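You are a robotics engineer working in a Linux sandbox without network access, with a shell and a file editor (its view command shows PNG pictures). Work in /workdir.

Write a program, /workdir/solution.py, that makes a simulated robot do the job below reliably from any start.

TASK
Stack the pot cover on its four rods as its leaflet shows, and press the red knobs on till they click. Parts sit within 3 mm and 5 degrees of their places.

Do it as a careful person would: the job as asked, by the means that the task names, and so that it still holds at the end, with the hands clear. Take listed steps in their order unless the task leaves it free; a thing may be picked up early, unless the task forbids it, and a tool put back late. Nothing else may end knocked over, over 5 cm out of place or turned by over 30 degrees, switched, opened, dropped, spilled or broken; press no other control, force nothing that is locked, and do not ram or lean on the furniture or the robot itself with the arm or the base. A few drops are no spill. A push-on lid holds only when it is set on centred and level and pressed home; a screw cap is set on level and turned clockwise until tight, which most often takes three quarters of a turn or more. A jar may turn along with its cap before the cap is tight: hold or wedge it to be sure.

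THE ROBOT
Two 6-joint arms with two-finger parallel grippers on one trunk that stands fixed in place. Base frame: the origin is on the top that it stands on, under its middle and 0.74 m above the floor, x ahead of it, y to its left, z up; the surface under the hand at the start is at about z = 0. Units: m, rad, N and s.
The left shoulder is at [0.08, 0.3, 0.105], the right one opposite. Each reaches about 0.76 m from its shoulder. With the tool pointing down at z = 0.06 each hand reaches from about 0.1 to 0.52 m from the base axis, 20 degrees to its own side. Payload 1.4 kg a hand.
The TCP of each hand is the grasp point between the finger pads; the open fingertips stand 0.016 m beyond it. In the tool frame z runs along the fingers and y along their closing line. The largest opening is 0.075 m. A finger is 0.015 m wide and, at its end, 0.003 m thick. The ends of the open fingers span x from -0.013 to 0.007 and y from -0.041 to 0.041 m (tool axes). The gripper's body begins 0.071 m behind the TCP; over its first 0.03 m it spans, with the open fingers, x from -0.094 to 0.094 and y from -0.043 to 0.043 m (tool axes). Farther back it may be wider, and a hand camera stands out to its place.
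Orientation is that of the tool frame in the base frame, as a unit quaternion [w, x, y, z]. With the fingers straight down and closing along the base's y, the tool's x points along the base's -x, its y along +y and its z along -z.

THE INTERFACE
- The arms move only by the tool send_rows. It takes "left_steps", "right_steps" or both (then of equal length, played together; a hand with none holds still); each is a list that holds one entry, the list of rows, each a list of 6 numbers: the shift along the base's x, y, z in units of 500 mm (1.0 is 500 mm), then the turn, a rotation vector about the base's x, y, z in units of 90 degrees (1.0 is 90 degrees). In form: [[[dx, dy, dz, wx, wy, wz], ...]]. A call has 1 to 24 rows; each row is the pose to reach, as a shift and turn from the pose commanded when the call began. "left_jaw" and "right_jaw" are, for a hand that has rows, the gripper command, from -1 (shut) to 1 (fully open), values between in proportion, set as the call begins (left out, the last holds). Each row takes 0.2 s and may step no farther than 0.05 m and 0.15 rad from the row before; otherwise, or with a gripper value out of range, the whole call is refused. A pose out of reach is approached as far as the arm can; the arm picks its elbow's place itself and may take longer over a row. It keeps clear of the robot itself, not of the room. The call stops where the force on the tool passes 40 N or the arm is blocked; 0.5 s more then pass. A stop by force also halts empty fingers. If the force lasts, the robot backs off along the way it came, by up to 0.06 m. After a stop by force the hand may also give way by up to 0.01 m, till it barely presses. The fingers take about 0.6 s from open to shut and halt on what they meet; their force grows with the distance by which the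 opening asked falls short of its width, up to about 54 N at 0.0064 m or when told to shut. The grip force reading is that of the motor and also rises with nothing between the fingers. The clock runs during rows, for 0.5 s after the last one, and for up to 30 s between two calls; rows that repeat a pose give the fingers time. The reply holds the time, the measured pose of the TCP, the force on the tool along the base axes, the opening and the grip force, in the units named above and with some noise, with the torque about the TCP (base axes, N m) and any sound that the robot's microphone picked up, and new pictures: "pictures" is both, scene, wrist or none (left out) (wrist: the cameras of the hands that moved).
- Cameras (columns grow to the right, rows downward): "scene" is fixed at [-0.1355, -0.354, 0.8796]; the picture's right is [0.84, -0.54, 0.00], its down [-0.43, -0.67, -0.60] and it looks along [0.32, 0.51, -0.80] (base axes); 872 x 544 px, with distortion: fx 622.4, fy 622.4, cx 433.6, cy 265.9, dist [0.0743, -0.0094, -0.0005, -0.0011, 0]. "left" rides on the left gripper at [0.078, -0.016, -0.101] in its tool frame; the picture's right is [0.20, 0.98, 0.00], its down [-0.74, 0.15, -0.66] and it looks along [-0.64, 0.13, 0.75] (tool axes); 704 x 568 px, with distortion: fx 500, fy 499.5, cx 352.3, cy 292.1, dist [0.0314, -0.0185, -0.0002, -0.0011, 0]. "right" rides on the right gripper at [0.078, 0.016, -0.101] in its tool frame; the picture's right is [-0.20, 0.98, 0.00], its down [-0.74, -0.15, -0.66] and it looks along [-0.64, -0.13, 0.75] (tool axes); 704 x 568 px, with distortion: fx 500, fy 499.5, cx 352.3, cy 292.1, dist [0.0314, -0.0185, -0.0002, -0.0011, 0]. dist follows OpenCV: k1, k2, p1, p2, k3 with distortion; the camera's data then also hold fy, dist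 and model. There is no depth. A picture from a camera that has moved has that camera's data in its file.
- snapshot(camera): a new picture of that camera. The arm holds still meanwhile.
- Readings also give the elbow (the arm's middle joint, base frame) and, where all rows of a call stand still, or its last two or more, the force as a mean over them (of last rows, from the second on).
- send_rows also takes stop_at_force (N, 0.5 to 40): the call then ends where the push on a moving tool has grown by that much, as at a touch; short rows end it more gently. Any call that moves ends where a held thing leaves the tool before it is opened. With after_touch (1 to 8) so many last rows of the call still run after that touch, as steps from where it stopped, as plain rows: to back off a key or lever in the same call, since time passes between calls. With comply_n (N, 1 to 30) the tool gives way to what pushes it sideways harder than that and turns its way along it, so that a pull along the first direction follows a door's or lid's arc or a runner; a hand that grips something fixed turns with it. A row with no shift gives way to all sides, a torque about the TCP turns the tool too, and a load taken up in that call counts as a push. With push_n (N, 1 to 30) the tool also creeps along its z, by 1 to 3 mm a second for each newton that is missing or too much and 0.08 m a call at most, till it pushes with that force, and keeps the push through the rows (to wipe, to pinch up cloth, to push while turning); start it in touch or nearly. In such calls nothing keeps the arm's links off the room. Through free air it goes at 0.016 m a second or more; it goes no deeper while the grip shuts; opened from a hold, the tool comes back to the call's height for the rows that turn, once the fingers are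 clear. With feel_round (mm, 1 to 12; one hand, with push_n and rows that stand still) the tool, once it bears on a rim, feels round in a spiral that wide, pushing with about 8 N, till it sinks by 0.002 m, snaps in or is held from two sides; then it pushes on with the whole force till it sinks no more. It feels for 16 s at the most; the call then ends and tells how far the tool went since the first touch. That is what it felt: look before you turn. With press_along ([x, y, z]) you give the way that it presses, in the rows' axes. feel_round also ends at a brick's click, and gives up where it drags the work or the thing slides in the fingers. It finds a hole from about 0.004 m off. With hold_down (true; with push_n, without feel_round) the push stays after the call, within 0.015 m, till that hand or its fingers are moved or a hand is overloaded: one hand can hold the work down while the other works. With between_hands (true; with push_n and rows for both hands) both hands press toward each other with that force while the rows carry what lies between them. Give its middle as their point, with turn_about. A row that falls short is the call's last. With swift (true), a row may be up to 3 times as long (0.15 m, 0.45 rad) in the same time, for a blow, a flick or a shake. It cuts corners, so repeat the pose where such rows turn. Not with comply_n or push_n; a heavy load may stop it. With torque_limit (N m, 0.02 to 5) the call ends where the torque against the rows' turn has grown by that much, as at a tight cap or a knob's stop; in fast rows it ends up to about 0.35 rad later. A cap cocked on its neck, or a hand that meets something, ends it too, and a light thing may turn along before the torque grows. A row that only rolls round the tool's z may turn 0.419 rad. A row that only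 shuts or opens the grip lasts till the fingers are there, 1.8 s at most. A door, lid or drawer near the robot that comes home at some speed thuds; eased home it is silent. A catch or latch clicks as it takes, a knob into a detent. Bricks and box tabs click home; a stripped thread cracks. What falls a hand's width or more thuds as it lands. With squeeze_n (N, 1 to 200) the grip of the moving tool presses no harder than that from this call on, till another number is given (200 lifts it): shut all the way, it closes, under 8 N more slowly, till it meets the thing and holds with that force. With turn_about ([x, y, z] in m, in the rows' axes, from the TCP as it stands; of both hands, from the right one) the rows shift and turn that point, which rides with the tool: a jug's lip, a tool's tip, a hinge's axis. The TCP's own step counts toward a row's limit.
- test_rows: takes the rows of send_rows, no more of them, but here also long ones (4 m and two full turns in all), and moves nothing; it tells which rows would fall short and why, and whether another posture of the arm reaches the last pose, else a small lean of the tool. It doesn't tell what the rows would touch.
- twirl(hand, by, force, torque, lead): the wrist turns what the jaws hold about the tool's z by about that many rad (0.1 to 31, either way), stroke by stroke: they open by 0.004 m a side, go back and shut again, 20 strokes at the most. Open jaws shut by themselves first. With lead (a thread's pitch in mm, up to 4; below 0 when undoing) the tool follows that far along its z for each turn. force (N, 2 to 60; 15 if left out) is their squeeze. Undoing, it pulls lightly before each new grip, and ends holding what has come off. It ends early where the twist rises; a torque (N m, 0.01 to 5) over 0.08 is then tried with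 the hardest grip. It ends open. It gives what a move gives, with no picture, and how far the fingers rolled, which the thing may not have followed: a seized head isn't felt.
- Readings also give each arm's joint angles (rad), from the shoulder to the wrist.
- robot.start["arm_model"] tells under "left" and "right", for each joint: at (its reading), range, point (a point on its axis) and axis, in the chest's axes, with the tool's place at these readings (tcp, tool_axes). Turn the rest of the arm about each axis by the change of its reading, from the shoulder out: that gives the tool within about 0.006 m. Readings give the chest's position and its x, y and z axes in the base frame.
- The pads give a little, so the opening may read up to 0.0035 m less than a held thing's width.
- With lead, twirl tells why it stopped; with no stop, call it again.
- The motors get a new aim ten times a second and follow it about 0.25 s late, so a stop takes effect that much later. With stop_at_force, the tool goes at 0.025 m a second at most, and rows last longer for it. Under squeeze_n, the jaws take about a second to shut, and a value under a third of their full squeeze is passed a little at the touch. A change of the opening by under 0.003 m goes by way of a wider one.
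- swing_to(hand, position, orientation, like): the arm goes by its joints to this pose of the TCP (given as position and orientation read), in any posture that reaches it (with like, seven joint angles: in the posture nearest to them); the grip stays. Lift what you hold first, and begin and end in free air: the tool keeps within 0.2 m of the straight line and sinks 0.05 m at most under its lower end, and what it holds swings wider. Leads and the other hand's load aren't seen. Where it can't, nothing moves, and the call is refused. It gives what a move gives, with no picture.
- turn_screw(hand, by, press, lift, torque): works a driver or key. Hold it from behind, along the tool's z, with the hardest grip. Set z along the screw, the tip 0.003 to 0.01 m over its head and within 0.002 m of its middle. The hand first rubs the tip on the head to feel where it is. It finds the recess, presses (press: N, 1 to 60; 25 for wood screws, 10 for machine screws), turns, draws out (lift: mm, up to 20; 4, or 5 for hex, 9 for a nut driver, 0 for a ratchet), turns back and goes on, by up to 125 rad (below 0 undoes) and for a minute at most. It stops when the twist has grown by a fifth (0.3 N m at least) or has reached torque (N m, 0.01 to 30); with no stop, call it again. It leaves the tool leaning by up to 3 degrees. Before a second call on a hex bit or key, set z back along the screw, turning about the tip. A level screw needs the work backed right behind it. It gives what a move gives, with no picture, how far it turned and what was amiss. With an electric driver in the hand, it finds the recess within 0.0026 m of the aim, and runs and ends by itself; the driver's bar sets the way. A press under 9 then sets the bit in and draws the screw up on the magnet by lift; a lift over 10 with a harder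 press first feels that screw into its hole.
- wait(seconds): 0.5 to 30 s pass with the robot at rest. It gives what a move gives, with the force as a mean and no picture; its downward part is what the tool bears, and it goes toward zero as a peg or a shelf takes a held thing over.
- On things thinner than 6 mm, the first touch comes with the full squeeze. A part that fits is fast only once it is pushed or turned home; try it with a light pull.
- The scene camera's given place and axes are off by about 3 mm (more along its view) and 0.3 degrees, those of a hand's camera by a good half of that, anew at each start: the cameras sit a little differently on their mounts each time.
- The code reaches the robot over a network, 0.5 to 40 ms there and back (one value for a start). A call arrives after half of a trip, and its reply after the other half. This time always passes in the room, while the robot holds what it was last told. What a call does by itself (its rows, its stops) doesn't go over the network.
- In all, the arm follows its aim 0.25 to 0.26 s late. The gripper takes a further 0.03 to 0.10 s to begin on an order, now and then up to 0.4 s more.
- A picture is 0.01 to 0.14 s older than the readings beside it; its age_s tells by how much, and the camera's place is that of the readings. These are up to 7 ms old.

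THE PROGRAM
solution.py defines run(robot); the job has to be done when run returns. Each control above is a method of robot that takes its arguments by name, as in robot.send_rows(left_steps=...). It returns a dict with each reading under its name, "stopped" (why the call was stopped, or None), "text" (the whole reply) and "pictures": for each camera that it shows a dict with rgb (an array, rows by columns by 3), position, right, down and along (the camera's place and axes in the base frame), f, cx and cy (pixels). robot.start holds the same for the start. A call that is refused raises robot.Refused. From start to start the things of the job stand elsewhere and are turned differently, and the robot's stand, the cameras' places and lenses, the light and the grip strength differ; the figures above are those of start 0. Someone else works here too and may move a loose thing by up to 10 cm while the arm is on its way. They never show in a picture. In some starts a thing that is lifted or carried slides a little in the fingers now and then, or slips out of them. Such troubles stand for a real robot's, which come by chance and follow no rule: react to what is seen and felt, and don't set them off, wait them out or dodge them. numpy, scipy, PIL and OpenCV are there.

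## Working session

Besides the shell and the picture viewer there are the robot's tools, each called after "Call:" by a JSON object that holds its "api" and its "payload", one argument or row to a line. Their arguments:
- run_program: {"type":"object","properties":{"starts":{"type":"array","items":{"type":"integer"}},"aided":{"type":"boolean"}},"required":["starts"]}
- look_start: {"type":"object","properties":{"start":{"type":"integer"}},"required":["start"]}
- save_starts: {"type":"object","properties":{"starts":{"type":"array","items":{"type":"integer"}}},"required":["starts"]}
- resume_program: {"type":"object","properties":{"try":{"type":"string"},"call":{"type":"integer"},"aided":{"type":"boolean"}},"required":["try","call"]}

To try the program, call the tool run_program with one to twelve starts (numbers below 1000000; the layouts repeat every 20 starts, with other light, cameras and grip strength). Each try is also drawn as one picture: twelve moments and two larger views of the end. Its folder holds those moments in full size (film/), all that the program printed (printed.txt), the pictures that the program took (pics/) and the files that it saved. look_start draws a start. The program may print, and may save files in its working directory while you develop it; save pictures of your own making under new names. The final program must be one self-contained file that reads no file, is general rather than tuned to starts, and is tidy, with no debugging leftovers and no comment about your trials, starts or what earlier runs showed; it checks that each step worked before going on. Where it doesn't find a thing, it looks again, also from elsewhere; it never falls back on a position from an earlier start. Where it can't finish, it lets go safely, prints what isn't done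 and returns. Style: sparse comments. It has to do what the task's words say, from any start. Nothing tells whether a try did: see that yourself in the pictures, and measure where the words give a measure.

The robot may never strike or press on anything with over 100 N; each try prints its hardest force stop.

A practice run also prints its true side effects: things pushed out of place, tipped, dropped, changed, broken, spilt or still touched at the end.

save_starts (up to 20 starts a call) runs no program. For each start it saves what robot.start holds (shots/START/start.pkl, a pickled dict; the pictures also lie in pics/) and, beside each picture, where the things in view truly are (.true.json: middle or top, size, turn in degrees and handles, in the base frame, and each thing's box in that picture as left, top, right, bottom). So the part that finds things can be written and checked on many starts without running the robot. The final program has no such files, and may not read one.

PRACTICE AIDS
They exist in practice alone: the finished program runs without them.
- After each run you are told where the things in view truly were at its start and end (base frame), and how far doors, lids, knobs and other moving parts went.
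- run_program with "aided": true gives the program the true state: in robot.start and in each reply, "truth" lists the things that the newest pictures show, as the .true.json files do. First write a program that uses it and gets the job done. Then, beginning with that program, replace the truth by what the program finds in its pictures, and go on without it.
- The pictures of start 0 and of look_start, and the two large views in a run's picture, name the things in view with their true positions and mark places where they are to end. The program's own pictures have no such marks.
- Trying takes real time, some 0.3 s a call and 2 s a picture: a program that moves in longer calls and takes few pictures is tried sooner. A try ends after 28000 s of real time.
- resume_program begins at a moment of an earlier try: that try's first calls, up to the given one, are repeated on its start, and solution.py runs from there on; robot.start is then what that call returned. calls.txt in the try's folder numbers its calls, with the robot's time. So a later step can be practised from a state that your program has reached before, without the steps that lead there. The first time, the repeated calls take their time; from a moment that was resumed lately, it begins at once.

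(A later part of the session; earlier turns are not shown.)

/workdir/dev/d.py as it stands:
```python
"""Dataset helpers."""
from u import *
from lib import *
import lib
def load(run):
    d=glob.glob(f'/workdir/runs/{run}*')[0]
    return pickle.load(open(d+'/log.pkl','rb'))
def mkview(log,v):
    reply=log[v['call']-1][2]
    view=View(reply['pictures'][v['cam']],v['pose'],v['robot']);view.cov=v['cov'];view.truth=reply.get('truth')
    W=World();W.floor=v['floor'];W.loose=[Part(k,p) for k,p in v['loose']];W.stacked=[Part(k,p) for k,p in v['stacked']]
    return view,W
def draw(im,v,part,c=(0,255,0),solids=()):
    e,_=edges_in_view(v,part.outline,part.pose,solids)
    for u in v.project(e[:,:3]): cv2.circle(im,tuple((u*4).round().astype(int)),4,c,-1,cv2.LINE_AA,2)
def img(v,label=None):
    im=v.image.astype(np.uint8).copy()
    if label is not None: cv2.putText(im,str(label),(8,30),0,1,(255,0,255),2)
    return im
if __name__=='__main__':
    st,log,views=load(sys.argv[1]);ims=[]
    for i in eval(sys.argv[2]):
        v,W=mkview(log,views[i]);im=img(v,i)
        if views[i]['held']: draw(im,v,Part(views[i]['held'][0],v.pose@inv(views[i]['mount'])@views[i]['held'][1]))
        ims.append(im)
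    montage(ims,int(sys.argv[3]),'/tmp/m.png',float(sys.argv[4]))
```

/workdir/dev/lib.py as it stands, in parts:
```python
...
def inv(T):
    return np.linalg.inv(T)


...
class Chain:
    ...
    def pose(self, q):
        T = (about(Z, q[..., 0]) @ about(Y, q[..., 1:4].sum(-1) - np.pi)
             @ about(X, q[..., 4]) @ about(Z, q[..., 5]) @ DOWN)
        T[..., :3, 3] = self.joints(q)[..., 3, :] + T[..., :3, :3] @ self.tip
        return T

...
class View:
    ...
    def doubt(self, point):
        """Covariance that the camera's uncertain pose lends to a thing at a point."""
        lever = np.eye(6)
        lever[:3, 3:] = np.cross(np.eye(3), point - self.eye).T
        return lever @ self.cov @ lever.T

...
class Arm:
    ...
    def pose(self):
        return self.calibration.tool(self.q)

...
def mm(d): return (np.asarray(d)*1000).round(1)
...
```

```bash
cd /workdir; wc -l src/*; grep -v "    found" runs/007_start8/trace.txt | cut -c1-170 | sed -n '10,75p'
```

```text
   34 src/00_head.py
   98 src/10_geom.py
  135 src/20_kin.py
  189 src/30_view.py
  121 src/40_floor.py
  317 src/45_parts.py
  117 src/50_world.py
  290 src/60_arm.py
  252 src/70_plan.py
  183 src/75_survey.py
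  236 src/80_task.py
 1972 total
[25 t=68] plan ('right', 'yellow [209.3  64.9  27.1] yaw 96 tilt 0 m 0.82 s 0.59', 'seat', 'lean', 24, array([-0.3,  0. , 13.2]), 1.1, array([ 261.1, -151.6,   42.8]))
[27 t=73]   look 9 right False 0 [0. 0. 0. 0. 0. 0.]
[27 t=73] plan ('right', 'yellow [209.5  68.3  26.9] yaw 96 tilt 0 m 0.77 s 1.56', 'seat', 'lean', 24, array([-0.3,  0. , 13.2]), 0.4, array([ 261.1, -151.6,   42.8]))
[29 t=76]   look 10 right False 0 [0. 0. 0. 0. 0. 0.]
[29 t=76]   pre-grasp 0.8136 0.5473 [ 0.4  0.6 -0.4 -1.   1.  -0.9]
[29 t=76]   settle [  2.2  -0.3 -12.3   1.   -9.5   2.1]
[30 t=77]   settle [-1.4  0.3 -0.1 -1.6  7.2 -2.9]
[31 t=78]   settle [-0.7  0.5  0.  -1.4  4.4 -2.6]
[32 t=79]   ease [-0.4  0.1 -1.6  5.3  0.7  2.8] [-0.2 -1.2  1.3]
[32 t=79]   at grasp [-0.4  0.1 -1.6  5.3  0.7  2.8]
[33 t=81]   gripped 0.0272 [-0.3  0.4 -1.3  3.6 -1.9  1.5] [0.92 2.03 2.44]
[36 t=86]   in hand 0.6554 0.473 [ 0.8  0.3  0.3  0.8 -9.8 -0.9]
[36 t=86]   look 11 right True 0.72 [-0.1  0.   0.2  0.4 -1.7  0. ]
[38 t=87]   in hand 0.7369 0.473 [-0.8 -0.1  1.4 -2.8 -8.1  1.9]
[38 t=87]   look 12 right True 0.73 [ 0.2 -0.3  0.1 -0.7 -1.2 -2. ]
[38 t=87]   settle [ 0.2  0.8 -1.  -5.5 -0.3  5. ]
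[39 t=88]   settle [-0.5 -0.1  0.7 -3.3 -3.6  0.2]
[40 t=89]   settle [-0.4 -0.4  0.7  2.   2.  -1.2]
[41 t=90]   settle [-0.1 -0.3  0.5  2.1 -0.2 -1.3]
[42 t=91]   ease [ 0.4 -0.4 -0.6  2.6 -1.9 -1.3] [1.4 0.5 0.9]
[43 t=95]   ease [ 0.6 -0.6 -0.1 -2.8  5.7 -1.8] [2.4 0.7 3.3]
[45 t=98] plan ('right', 'yellow [ 461.  -494.7   26.9] yaw 138 tilt 0 m 0.71 s 0.76', 'seat', 'lean', 24, array([-0.3,  0. , 13.2]), 0.9, array([ 389.1, -151. ,   42.8])
[47 t=104]   look 13 right False 0 [0. 0. 0. 0. 0. 0.]
[47 t=104]   forget white [465.7 -99.5  27. ] yaw 75 tilt 0 m 0.63 s 0.82
[47 t=104] plan ('right', 'yellow [ 460.7 -494.4   27.1] yaw 138 tilt 0 m 0.74 s 1.53', 'seat', 'lean', 24, array([-0.3,  0. , 13.2]), 0.9, array([ 389.1, -151. ,   42.8]
[49 t=107]   look 14 right False 0 [0. 0. 0. 0. 0. 0.]
[49 t=107]   pre-grasp 0.9142 0.5473 [ 1.2  0.5 -1.9  2.7  3.4  1.4]
[49 t=107]   settle [  2.1   1.9 -14.6   4.1  -3.2   1.3]
[50 t=108]   settle [-0.9 -0.6  0.4 -0.2  1.9 -0.3]
[51 t=108]   settle [-0.6 -0.2  0.1 -0.2  1.9  1.7]
[52 t=110]   ease [ 0.3 -0.3 -1.5 -1.2  0.1  1.6] [0.3 0.6 0.1]
[52 t=110]   at grasp [ 0.3 -0.3 -1.5 -1.2  0.1  1.6]
[53 t=111]   gripped 0.0272 [-0.8  1.1 -0.3  0.9  2.6 -4.6] [ 0.61 -0.48  1.18]
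[56 t=118]   in hand 0.6606 0.4797 [ 0.6  0.2  0.9  2.  -2.   2.7]
[56 t=118]   look 15 right True 0.74 [-0.2  0.5  0.8 -1.1 -1.8 -1. ]
[58 t=120]   in hand 0.7031 0.4865 [ 0.1  0.  -0.  -0.3  0.5  0.2]
[58 t=120]   look 16 right True 0.63 [-0.   0.1  0.3  0.3 -0.1  0.3]
[58 t=120]   settle [-1.6 -1.1  1.5 -2.9  0.2 -1.6]
[59 t=120]   settle [ 0.1  0.4  0.2 -1.5 -3.5  2.4]
[60 t=122]   ease [ 0.4 -0.3 -0.8  6.6  5.  -2.9] [-6.  -0.7 -3.7]
[61 t=126]   ease [ 0.2  0.1 -1.3 -3.4  5.9 -0.4] [-0.4  0.3  0.9]
[63 t=130] plan ('right', 'blue [ 407.2 -311.4   26.9] yaw 0 tilt 0 m 0.67 s 0.92', 'seat', 'lean', 19, array([-4.,  0.,  5.]), 0.1, array([ 325.4, -215.3,   72.8]))
[65 t=134]   look 17 right False 0.54 [0. 0. 0. 0. 0. 0.]
[65 t=134] plan ('right', 'blue [ 407.1 -312.3   27. ] yaw 0 tilt 0 m 0.70 s 1.73', 'seat', 'lean', 19, array([-4.,  0.,  5.]), -0.0, array([ 325.4, -215.3,   72.8]))
[66 t=137]   short [-2.5 -1.8  0.8 -3.5  6.8  5.6]
[68 t=138]   look 18 right False 0 [0. 0. 0. 0. 0. 0.]
[68 t=138]   pre-grasp 0.8012 0.5676 [-0.   2.  -0.4 -1.8 -2.8  4.5]
[68 t=138]   settle [ -1.6   2.  -12.9  -0.1   2.2   4. ]
[69 t=139]   settle [ 0.  -0.1 -0.5 -1.5  5.2  4.8]
[70 t=141]   ease [-0.7 -1.2 -0.4 -1.8  5.  -4.7] [-0.2 -0.8  1.2]
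[70 t=141]   at grasp [-0.7 -1.2 -0.4 -1.8  5.  -4.7]
[71 t=142]   gripped 0.0274 [-0.8 -1.3  0.7 -4.5 -1.  -3.4] [-0.87 -0.25  0.48]
[72 t=144]   short [ 2.1  1.4 -2.3  0.3 -3.2 -5.2]
[74 t=146]   short [-1.1  2.2  2.6  3.4 -2.4  2.7]
[76 t=148]   in hand 0.652 0.4662 [ 0.5  0.  -0.6  5.4 -8.4 -1.2]
[76 t=148]   look 19 right True 0.73 [-0.1  0.4  0.1  2.6  2.2  0.9]
[78 t=149]   in hand 0.6099 0.4662 [ 0.1 -0.   0.   1.1  1.4 -0.8]
[78 t=149]   look 20 right True 0.76 [ 0.1  0.1  0.1  1.3  1.2 -0.2]
[78 t=149]   settle [-0.3  1.2  1.   6.5  1.2  4. ]
[79 t=150]   settle [ 0.1  0.7  0.6 -5.1 -2.2 -2.9]
[80 t=151]   settle [-0.9 -0.8 -0.7 -3.3 -3.5 -2.5]
[81 t=152]   settle [ 0.7  0.1 -0.1  2.  -2.1  2.8]
[83 t=154]   ease [-1.   0.6 -0.7 -3.6  5.9 -2.3] [1.8 1.4 0.9]
[84 t=156]   ease [ 0.4 -1.6 -0.2 -0.5  0.9 -8.6] [ 0.7 -0.5  1. ]
[86 t=159] plan ('left', 'blue [463.5 197.   26.9] yaw 136 tilt 0 m 0.86 s 0.20', 'seat', 'lean', 31, array([-4.,  0.,  5.]), 1.8, array([324.7, -87.3,  72.8]))
[89 t=166]   look 21 left False 0 [0. 0. 0. 0. 0. 0.]
```

```bash
cd /workdir && grep -n "white" runs/007_start8/trace.txt | cut -c1-150 | head -60; grep -A22 "pressed" runs/007_start8/trace.txt | cut -c1-400 | head -30;  grep -B3 -E "pressed" runs/007_start8/trace.txt | cut -c1-200; grep -iE "click|in hand|sound" runs/007_start8/trace.txt | tail -20 | cut -c1-200
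```

```text
6:[4 t=5]     found white [ 407.1 -377.3   26.9] yaw -0 tilt 0 m 0.83 s 0.46 new
10:[4 t=5]     found white [ 466.3 -100.8   27.2] yaw 74 tilt 0 m 0.75 s 0.46 new
12:[6 t=11]     found white [ 404.4 -374.9   27.1] yaw 2 tilt 0 m 0.74 s 0.23 [-2.7  2.4  0.2]
13:[6 t=11]     found white [ 465.5 -100.1   27.3] yaw 73 tilt 0 m 0.69 s 0.95 [-0.8  0.7  0.1]
23:[12 t=30]     found white [ 465.9 -100.8   26.8] yaw 73 tilt 0 m 0.83 s 0.47 [ 0.4 -0.8 -0.4]
28:[14 t=33]     found white [ 465.4 -100.7   27.1] yaw 74 tilt 0 m 0.71 s 0.90 [-0.1 -0.6 -0.2]
29:[14 t=33]     found white [ 406.5 -375.5   27. ] yaw -1 tilt 0 m 0.71 s 0.29 [-0.6  1.8  0. ]
33:[17 t=42]     found white [ 465.9 -100.4   27. ] yaw 74 tilt 0 m 0.77 s 0.47 [ 0.5  0.2 -0.1]
36:[20 t=52]     found white [465.7 -99.5  27. ] yaw 75 tilt 0 m 0.63 s 0.82 [ 0.3  1.2 -0.1]
42:[25 t=68]     found white [465.7 -99.7  26.9] yaw 73 tilt 0 m 0.62 s 0.43 [-0.  -0.1 -0. ]
68:[47 t=104]     found white [ 376.2 -629.8   14.1] yaw 90 tilt 90 m 0.67 s 0.81 new
69:[47 t=104]   forget white [465.7 -99.5  27. ] yaw 75 tilt 0 m 0.63 s 0.82
131:[104 t=187] plan ('right', 'white [ 407.1 -377.3   26.9] yaw -0 tilt 0 m 0.83 s 0.46', 'seat', 'lean', 19, array([-4.,  0.,  5.]), 0.7, array([ 26
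135:[108 t=195]   forget white [ 407.1 -377.3   26.9] yaw -0 tilt 0 m 0.83 s 0.46
136:[108 t=195] TROUBLE the white slat is not where it was seen
137:[108 t=195] plan ('right', 'white [ 376.2 -629.8   14.1] yaw 90 tilt 90 m 0.67 s 0.81', 'relay', 'lean', 19, array([-1.1,  0. , 13.5]), 2.5, array
139:[110 t=200]   forget white [ 376.2 -629.8   14.1] yaw 90 tilt 90 m 0.67 s 0.50
140:[110 t=200] TROUBLE the white slat is not where it was seen
144:[113 t=203]     found white [ 407.1 -377.1   27.1] yaw -0 tilt 0 m 0.83 s 0.46 new
146:[113 t=203]     found white [ 465.9 -100.7   27. ] yaw 74 tilt 0 m 0.75 s 0.40 new
147:[113 t=203] plan ('right', 'white [ 465.9 -100.7   27. ] yaw 74 tilt 0 m 0.75 s 0.40', 'seat', 'lean', 14, array([10.6,  0. ,  1.4]), 2.6, array([
150:[116 t=210]     found white [466.4 -99.9  27.2] yaw 73 tilt 0 m 0.77 s 1.66 [0.5 0.8 0.2]
151:[116 t=210] plan ('right', 'white [466.4 -99.9  27.2] yaw 73 tilt 0 m 0.77 s 1.66', 'seat', 'lean', 14, array([10.6,  0. ,  1.4]), 1.8, array([ 26
171:[135 t=235]     found white [ 407.1 -377.1   27.1] yaw -1 tilt 0 m 0.83 s 0.46 new
182:[144 t=256]     found white [ 406.7 -375.3   26.9] yaw 1 tilt 0 m 0.89 s 0.61 new
184:[144 t=256] TROUBLE no white slat was found
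187:[146 t=260]     found white [ 407.1 -377.1   27.1] yaw -1 tilt 0 m 0.83 s 0.46 new
189:[146 t=260] plan ('right', 'white [ 407.1 -377.1   27.1] yaw -1 tilt 0 m 0.83 s 0.46', 'seat', 'lean', 19, array([-4.,  0.,  5.]), 0.4, array([ 38
192:[148 t=263]     found white [ 407.  -376.4   26.9] yaw 0 tilt 0 m 0.68 s 1.79 [-0.1  0.7 -0.2]
193:[148 t=263] plan ('right', 'white [ 407.  -376.4   26.9] yaw 0 tilt 0 m 0.68 s 1.79', 'seat', 'lean', 19, array([-4.,  0.,  5.]), 0.5, array([ 389
[181 t=310]   pressed [  0.1  -0.7  -0.4 -30.4  16.9  -0.2] [-2.8 -2.8 13.5] 0.0249 time_s: 310.2
left_position: [0.1911, 0.4353, 0.2106]
left_orientation: [0.138, -0.384, 0.911, 0.056]
left_force: [-0.3, -0.9, -1.4]
left_torque: [0.04, 0.01, 0.01]
left_gripper_width: 0.075
left_finger_force: 0.2
left_joint angles: [-0.806, -0.354, 0.0, 1.754, 1.443, 1.564, -0.009]
left_elbow: [0.0111, 0.248, 0.3531]
right_position: [0.2593, -0.103, 0.1342]
right_orientation: [0.12, -0.632, 0.758, 0.106]
right_force: [-2.8, -2.8, 13.5]
right_torque: [0.15, -0.16, 0.02]
right_gripper_width: 0.0249
right_finger_force: 53.3
right_joint angles: [0.754, -0.072, 0.0, 1.847, 1.108, 1.375, -0.609]
right_elbow: [0.0612, -0.299, 0.368]
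right joints allow a turn about the tool's z of: [2.793, -1.396]
chest position: [0.0, -0.0, 0.105]
chest axes: [[1.0, 0.0, 0.0001], [0.0, 1.0, 0.0], [-0.0001, 0.0, 1.0]]
heard: snap
stopped in row 4 (right hand): the force on the tool changed by as much as was asked; the commanded pose now lies on the row's line, as far along as the tool got
[182 t=311]   in hand 0.8173 0.5357 [-0.   0.1 -0.2 -0.7 11.   0.2]
--
[201 t=335]   pressed [-0.8 -0.4  4.9 -6.2 22.7  1.7] [-2.9  0.2 23.5] 0.0241 time_s: 334.7
left_position: [0.1911, 0.4357, 0.2109]
left_orientation: [0.138, -0.383, 0.912, 0.056]
left_force: [0.2, -0.5, -0.5]
left_torque: [0.02, -0.02, 0.03]
left_gripper_width: 0.075
[181 t=310]    stopped: stopped in row 4 (right hand): the force on the tool changed by as much as was asked; the commanded pose now lies on the row's line, as far along as the tool got
[181 t=310]    sound: heard snap
[181 t=310]   ease [  0.1  -0.7 -15.4 -30.4  16.9  -0.2] [-2.8 -2.8 13.5]
[181 t=310]   pressed [  0.1  -0.7  -0.4 -30.4  16.9  -0.2] [-2.8 -2.8 13.5] 0.0249 time_s: 310.2
--
[200 t=333]   settle [-0.1 -0.4  0.1 -0.5 -6.   3.5]
[201 t=335]    sound: heard snap
[201 t=335]   ease [ -0.8  -0.4 -10.1  -6.2  22.7   1.7] [-2.9  0.2 23.5]
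[201 t=335]   pressed [-0.8 -0.4  4.9 -6.2 22.7  1.7] [-2.9  0.2 23.5] 0.0241 time_s: 334.7
--
[224 t=362]    stopped: stopped in row 4 (right hand): the force on the tool changed by as much as was asked; the commanded pose now lies on the row's line, as far along as the tool got
[224 t=362]    sound: heard snap
[224 t=362]   ease [ -0.6  -1.3 -13.5  -9.1  29.8  -7.9] [-2.8 -2.  10.3]
[224 t=362]   pressed [-0.6 -1.3  1.5 -9.1 29.8 -7.9] [-2.8 -2.  10.3] 0.0247 time_s: 362.2
--
[243 t=388]   settle [-0.2 -0.1 -0.2 -0.7 -0.1 -1.4]
[244 t=390]    sound: heard snap
[244 t=390]   ease [  0.   -4.8 -14.4 -50.5   8.8  -3.4] [ 1.6 -5.7 18. ]
[244 t=390]   pressed [  0.   -4.8   0.6 -50.5   8.8  -3.4] [ 1.6 -5.7 18. ] 0.0245 time_s: 390.1
[127 t=223]   in hand 0.6942 0.3649 [-0.6  0.3 -1.1 12.2 -1.   1.4]
[129 t=225]   in hand 0.6598 0.3649 [ 0.  -0.  -0.1  1.8 -0.2  1.2]
[157 t=276]   in hand 0.633 0.473 [ 0.1  0.3  1.3 -1.3 -8.6  1.9]
[159 t=278]   in hand 0.6431 0.473 [-0.   0.   0.   0.4  0.1 -0.3]
[177 t=306]   in hand 0.8081 0.5357 [ 1.   0.1  0.2  0.2  1.4 -0. ]
[179 t=307]   in hand 0.7919 0.5357 [-0.1  0.   0.1  0.7  6.7 -0.3]
[181 t=310]    sound: heard snap
[182 t=311]   in hand 0.8173 0.5357 [-0.   0.1 -0.2 -0.7 11.   0.2]
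[196 t=330]   in hand 0.8724 0.4821 [-2.2 -0.   2.1  0.1 -6.5 -0.1]
[198 t=331]   in hand 0.8371 0.4821 [ 0.1 -0.1 -0.1  0.1  3.   0. ]
[201 t=335]    sound: heard snap
[202 t=335]   in hand 0.882 0.2143 [-0.1  0.  -0.   0.1 -3.4 -0. ]
[217 t=356]   in hand 0.8788 0.5357 [-0.9 -0.1  0.8 -0.7 -3.6  0.3]
[219 t=357]   in hand 0.8165 0.5357 [-0.1 -0.1  0.3 -1.6 -4.9  0.7]
[224 t=362]    sound: heard snap
[225 t=363]   in hand 0.7237 0.2321 [ 0.4 -0.2  0.1  0.2 -0.2  0.1]
[238 t=384]   in hand 0.913 0.6071 [ 1.3 -0.1  0.7  0.3 -3.   0.1]
[240 t=386]   in hand 0.9212 0.6071 [ 0.   0.  -0.1 -0.4 -1.6 -0.2]
[244 t=390]    sound: heard snap
[245 t=391]   in hand 0.9041 0.5357 [ -0.5  -0.1   0.8   0.6 -66.3   0.2]
```

View /workdir/runs/007_start8/film.png

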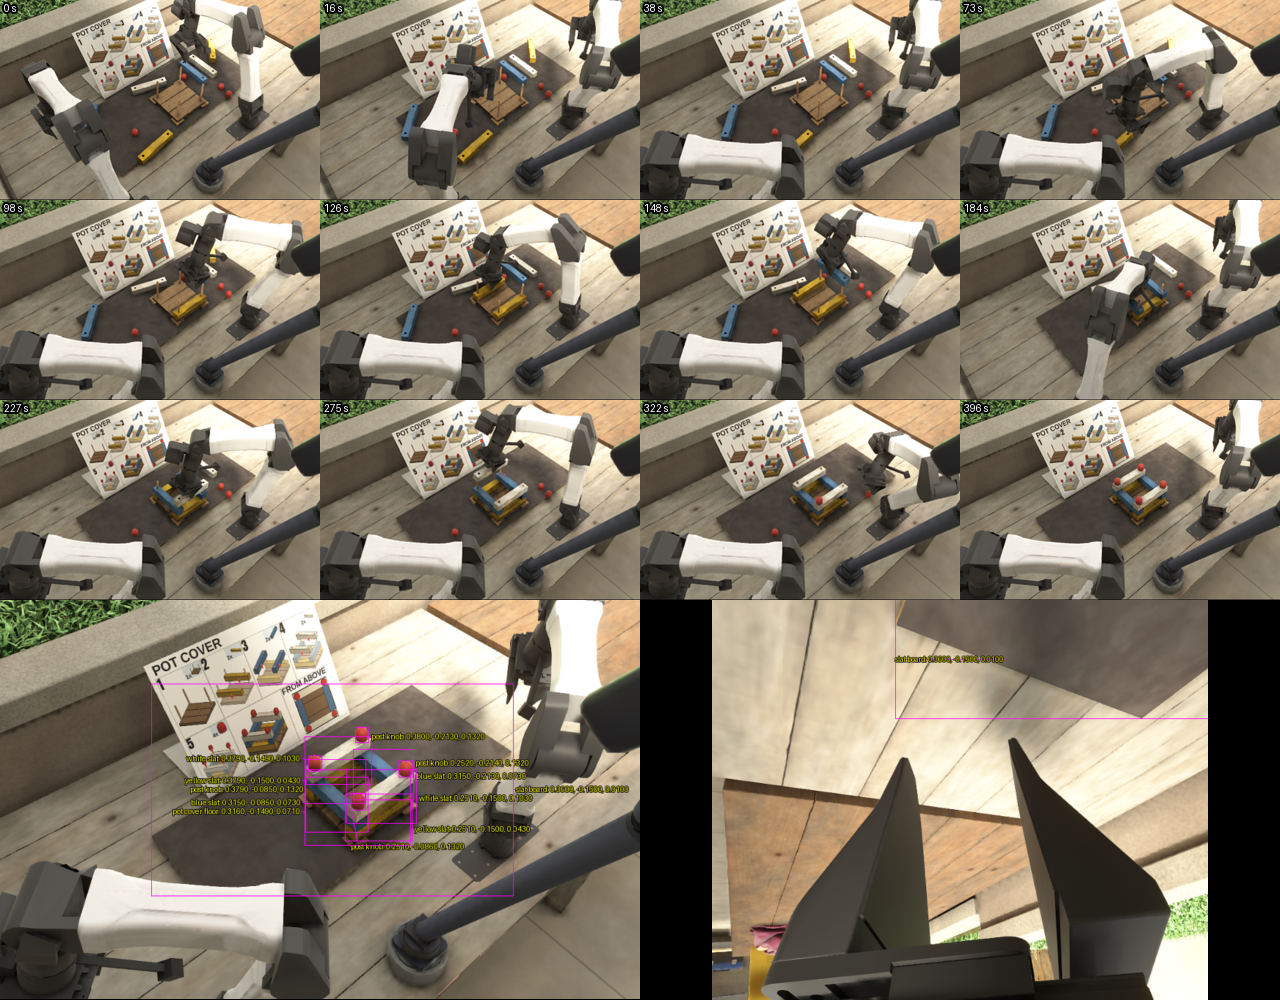

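```bash
cd /workdir && grep -E "^\[(47|108) .*look" runs/007_start8/trace.txt; python3 dev/tdet.py 007; python3 dev/d.py 007 "[13,25,42,43,44,48]" 3 .7
```

```text
[47 t=104]   look 13 right False 0 [0. 0. 0. 0. 0. 0.]
[108 t=195]   look 25 right False 0 [0. 0. 0. 0. 0. 0.]
007/13 FALSE white [ 376.2 -629.8   14.1] yaw 90 tilt 90 m 0.67 s 0.81 [  0.67   0.81 -15.39   0.     1.     1.  ]
007/25 MISS white [ 405.1 -376.3   27. ] tilt 0 share 1.00 px 2.1
007/41 OFF red [ 404.9 -265.7   24.9] yaw 30 tilt 96 m 0.70 s 1.34 d=[-7.1 -3.4 -1.1] true tilt 0 [0.7  1.   0.45 1.   1.  ]
007 found,false,off,miss,time [74.      1.      1.      1.     42.6494]
```

View /tmp/m.png

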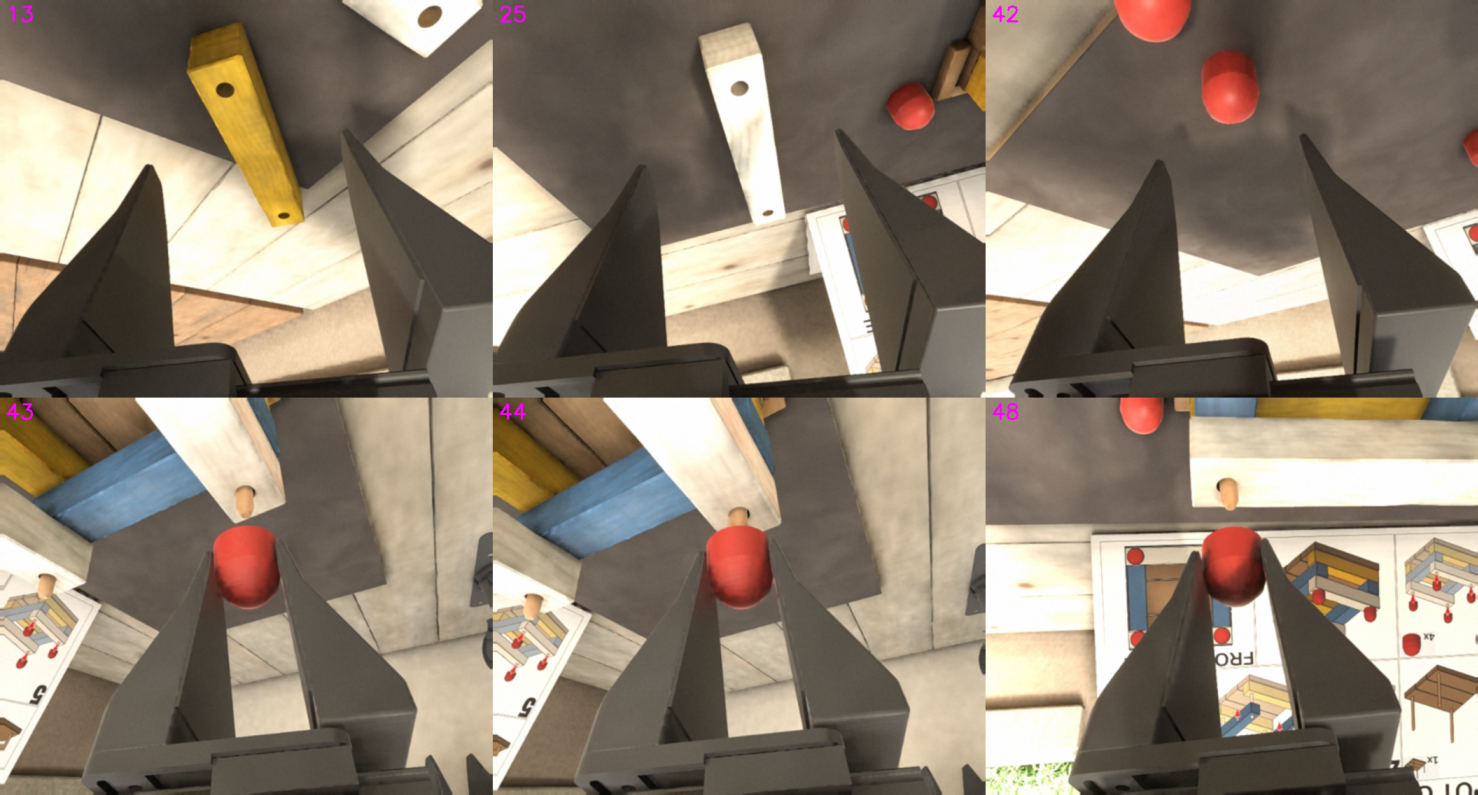

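```bash
cd /workdir && grep -E " look " runs/007_start8/trace.txt | grep -v "False 0 " | cut -c1-100; python3 - <<'EOF'
import sys; sys.path.insert(0,'/workdir/dev')
from d import *
st,log,views=load('007')
for i,d in enumerate(views):
    if d['held']:
        v,W=mkview(log,d);p=(v.pose@inv(d['mount'])@d['held'][1])[:3,3]
        print(i,d['held'][0],mm(np.sqrt(np.diag(v.doubt(p)))))
import collections
T=collections.Counter();N=collections.Counter();S=collections.Counter();t=0
for n,kw,r,dt in log:
    k='pic' if r.get('pictures') else 'ease' if 'stop_at_force' in kw else 'one' if len((kw.get('left_steps') or kw.get('right_steps'))[0])<2 else 'move'
    T[k]+=dt;N[k]+=1;S[k]+=r.get('time_s',t)-t;t=r.get('time_s',t)
print(T,N,S);print([r.get('heard') for _,_,r,_ in log if 'heard' in r])
EOF
```

```text
[6 t=11]   look 1 left True 0.76 [ -9.   -1.2   4.1 -23.9 -67.8  15. ]
[9 t=20]   look 2 left True 0.81 [ -1.5  -5.   -2.7 -10.1   0.8   3.8]
[12 t=30]   look 3 left True 0.73 [ 0.8 -0.5 -0.3  0.6 -1.4 -3.2]
[14 t=33]   look 4 left True 0.8 [-0.4  0.3 -0.4  3.4 -2.  -0.9]
[17 t=42]   look 5 right True 0.73 [  4.5  -5.5   3.   -4.3 -39.7 -71.3]
[20 t=52]   look 6 right True 0.78 [-8.1  1.5 -3.   6.1  1.6  6.6]
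[23 t=61]   look 7 right True 0.76 [ -1.9  -0.7  -0.7   2.1 -11.5   2.7]
[25 t=68]   look 8 right True 0.75 [ 1.5  1.1 -0.6  3.4 -0.4 -2.9]
[36 t=86]   look 11 right True 0.72 [-0.1  0.   0.2  0.4 -1.7  0. ]
[38 t=87]   look 12 right True 0.73 [ 0.2 -0.3  0.1 -0.7 -1.2 -2. ]
[56 t=118]   look 15 right True 0.74 [-0.2  0.5  0.8 -1.1 -1.8 -1. ]
[58 t=120]   look 16 right True 0.63 [-0.   0.1  0.3  0.3 -0.1  0.3]
[65 t=134]   look 17 right False 0.54 [0. 0. 0. 0. 0. 0.]
[76 t=148]   look 19 right True 0.73 [-0.1  0.4  0.1  2.6  2.2  0.9]
[78 t=149]   look 20 right True 0.76 [ 0.1  0.1  0.1  1.3  1.2 -0.2]
[97 t=177]   look 23 left True 0.54 [ 0.  -0.1 -0.   2.9  0.9 -0.3]
[116 t=210]   look 28 right True 0.66 [-0.2  0.4  0.7 -0.3  0.2  1.3]
[119 t=214]   look 29 right True 0.74 [-0.1  0.  -0.5 -0.3  1.4 -0.2]
[127 t=223]   look 30 right True 0.71 [ 0.2 -0.2  0.   0.3 -0.7 -1.5]
[129 t=225]   look 31 right True 0.73 [-0.1  0.2  0.1  0.5  0.4  1.6]
[144 t=256]   look 35 right True 0.78 [ 0.1 -0.2 -0.1 -1.7  1.4 -0.4]
[157 t=276]   look 39 right True 0.72 [-0.   0.   0.1  0.3 -0.3 -0.5]
[159 t=278]   look 40 right True 0.72 [-0.  -0.   0.1 -0.  -0.3  0.4]
[169 t=291]   look 41 right True 0.71 [ 0.5 -0.4  0.  -0.4  0.1 -0.9]
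[177 t=306]   look 43 right True 0.69 [-0.  -0.1 -0.  -0.8 -0.6 -0.7]
[179 t=307]   look 44 right True 0.46 [ 0.1 -0.  -0.  -0.6 -0.3 -0.5]
[182 t=311]   look 45 right True 0.68 [ 0.  -0.   0.2  1.7 -0.7 -0.3]
[187 t=319]   look 46 right True 0.56 [ 0.1 -0.2 -0.  -1.2 -0.3 -0. ]
[189 t=321]   look 47 right True 0.78 [ 0.1 -0.1 -0.1 -0.1  0.6 -0.1]
[196 t=330]   look 48 right True 0.71 [ 0.  -0.1  0.   0.9 -0.7 -0.8]
[217 t=356]   look 53 right True 0.76 [ 0.  -0.2 -0.  -0.2  1.5 -0.8]
[230 t=373]   look 56 right True 0.42 [ 0.   0.2  0.1  0.6  0.6 -0.4]
[238 t=384]   look 58 right False 0.41 [0. 0. 0. 0. 0. 0.]
[240 t=386]   look 59 right False 0.28 [0. 0. 0. 0. 0. 0.]
[245 t=391]   look 60 right False 0.37 [0. 0. 0. 0. 0. 0.]
11 yellow [0.4 0.4 0.4 2.  1.7 1.4]
12 yellow [0.3 0.3 0.3 1.8 1.5 1.3]
15 yellow [0.3 0.3 0.4 1.6 1.5 1.3]
16 yellow [0.3 0.3 0.4 1.5 1.4 1.2]
19 blue [0.3 0.3 0.3 1.5 1.5 1.2]
20 blue [0.3 0.3 0.3 1.4 1.5 1.2]
23 blue [0.4 0.4 0.5 1.7 2.  1.5]
24 blue [0.4 0.4 0.5 1.7 2.1 1.5]
30 white [0.3 0.3 0.3 1.3 1.3 1.2]
31 white [0.3 0.3 0.3 1.3 1.3 1.2]
39 white [0.3 0.3 0.3 1.2 1.2 1.1]
40 white [0.3 0.3 0.3 1.2 1.2 1.1]
43 red [0.3 0.3 0.3 1.3 1.2 1.1]
44 red [0.3 0.3 0.3 1.3 1.2 1.1]
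45 red [0.3 0.3 0.3 1.2 1.2 1.1]
48 red [0.3 0.3 0.3 1.2 1.2 1.1]
49 red [0.3 0.3 0.3 1.2 1.2 1.1]
50 red [0.3 0.3 0.3 1.2 1.2 1.1]
53 red [0.3 0.3 0.3 1.2 1.2 1.1]
54 red [0.3 0.3 0.3 1.2 1.2 1.1]
55 red [0.2 0.3 0.3 1.2 1.2 1.1]
58 red [0.3 0.3 0.2 1.4 1.4 1.1]
59 red [0.3 0.3 0.2 1.4 1.4 1.1]
60 red [0.3 0.3 0.2 1.5 1.4 1.1]
Counter({'move': 261.1792378425598, 'pic': 147.38394141197205, 'one': 120.7413866519928, 'ease': 109.51922011375427}) Counter({'one': 82, 'move': 78, 'pic': 62, 'ease': 26}) Counter({'move': 237.59999999999965, 'one': 66.80000000000021, 'ease': 51.09999999999992, 'pic': 40.90000000000019})
['snap', 'snap', 'snap', 'snap']
```

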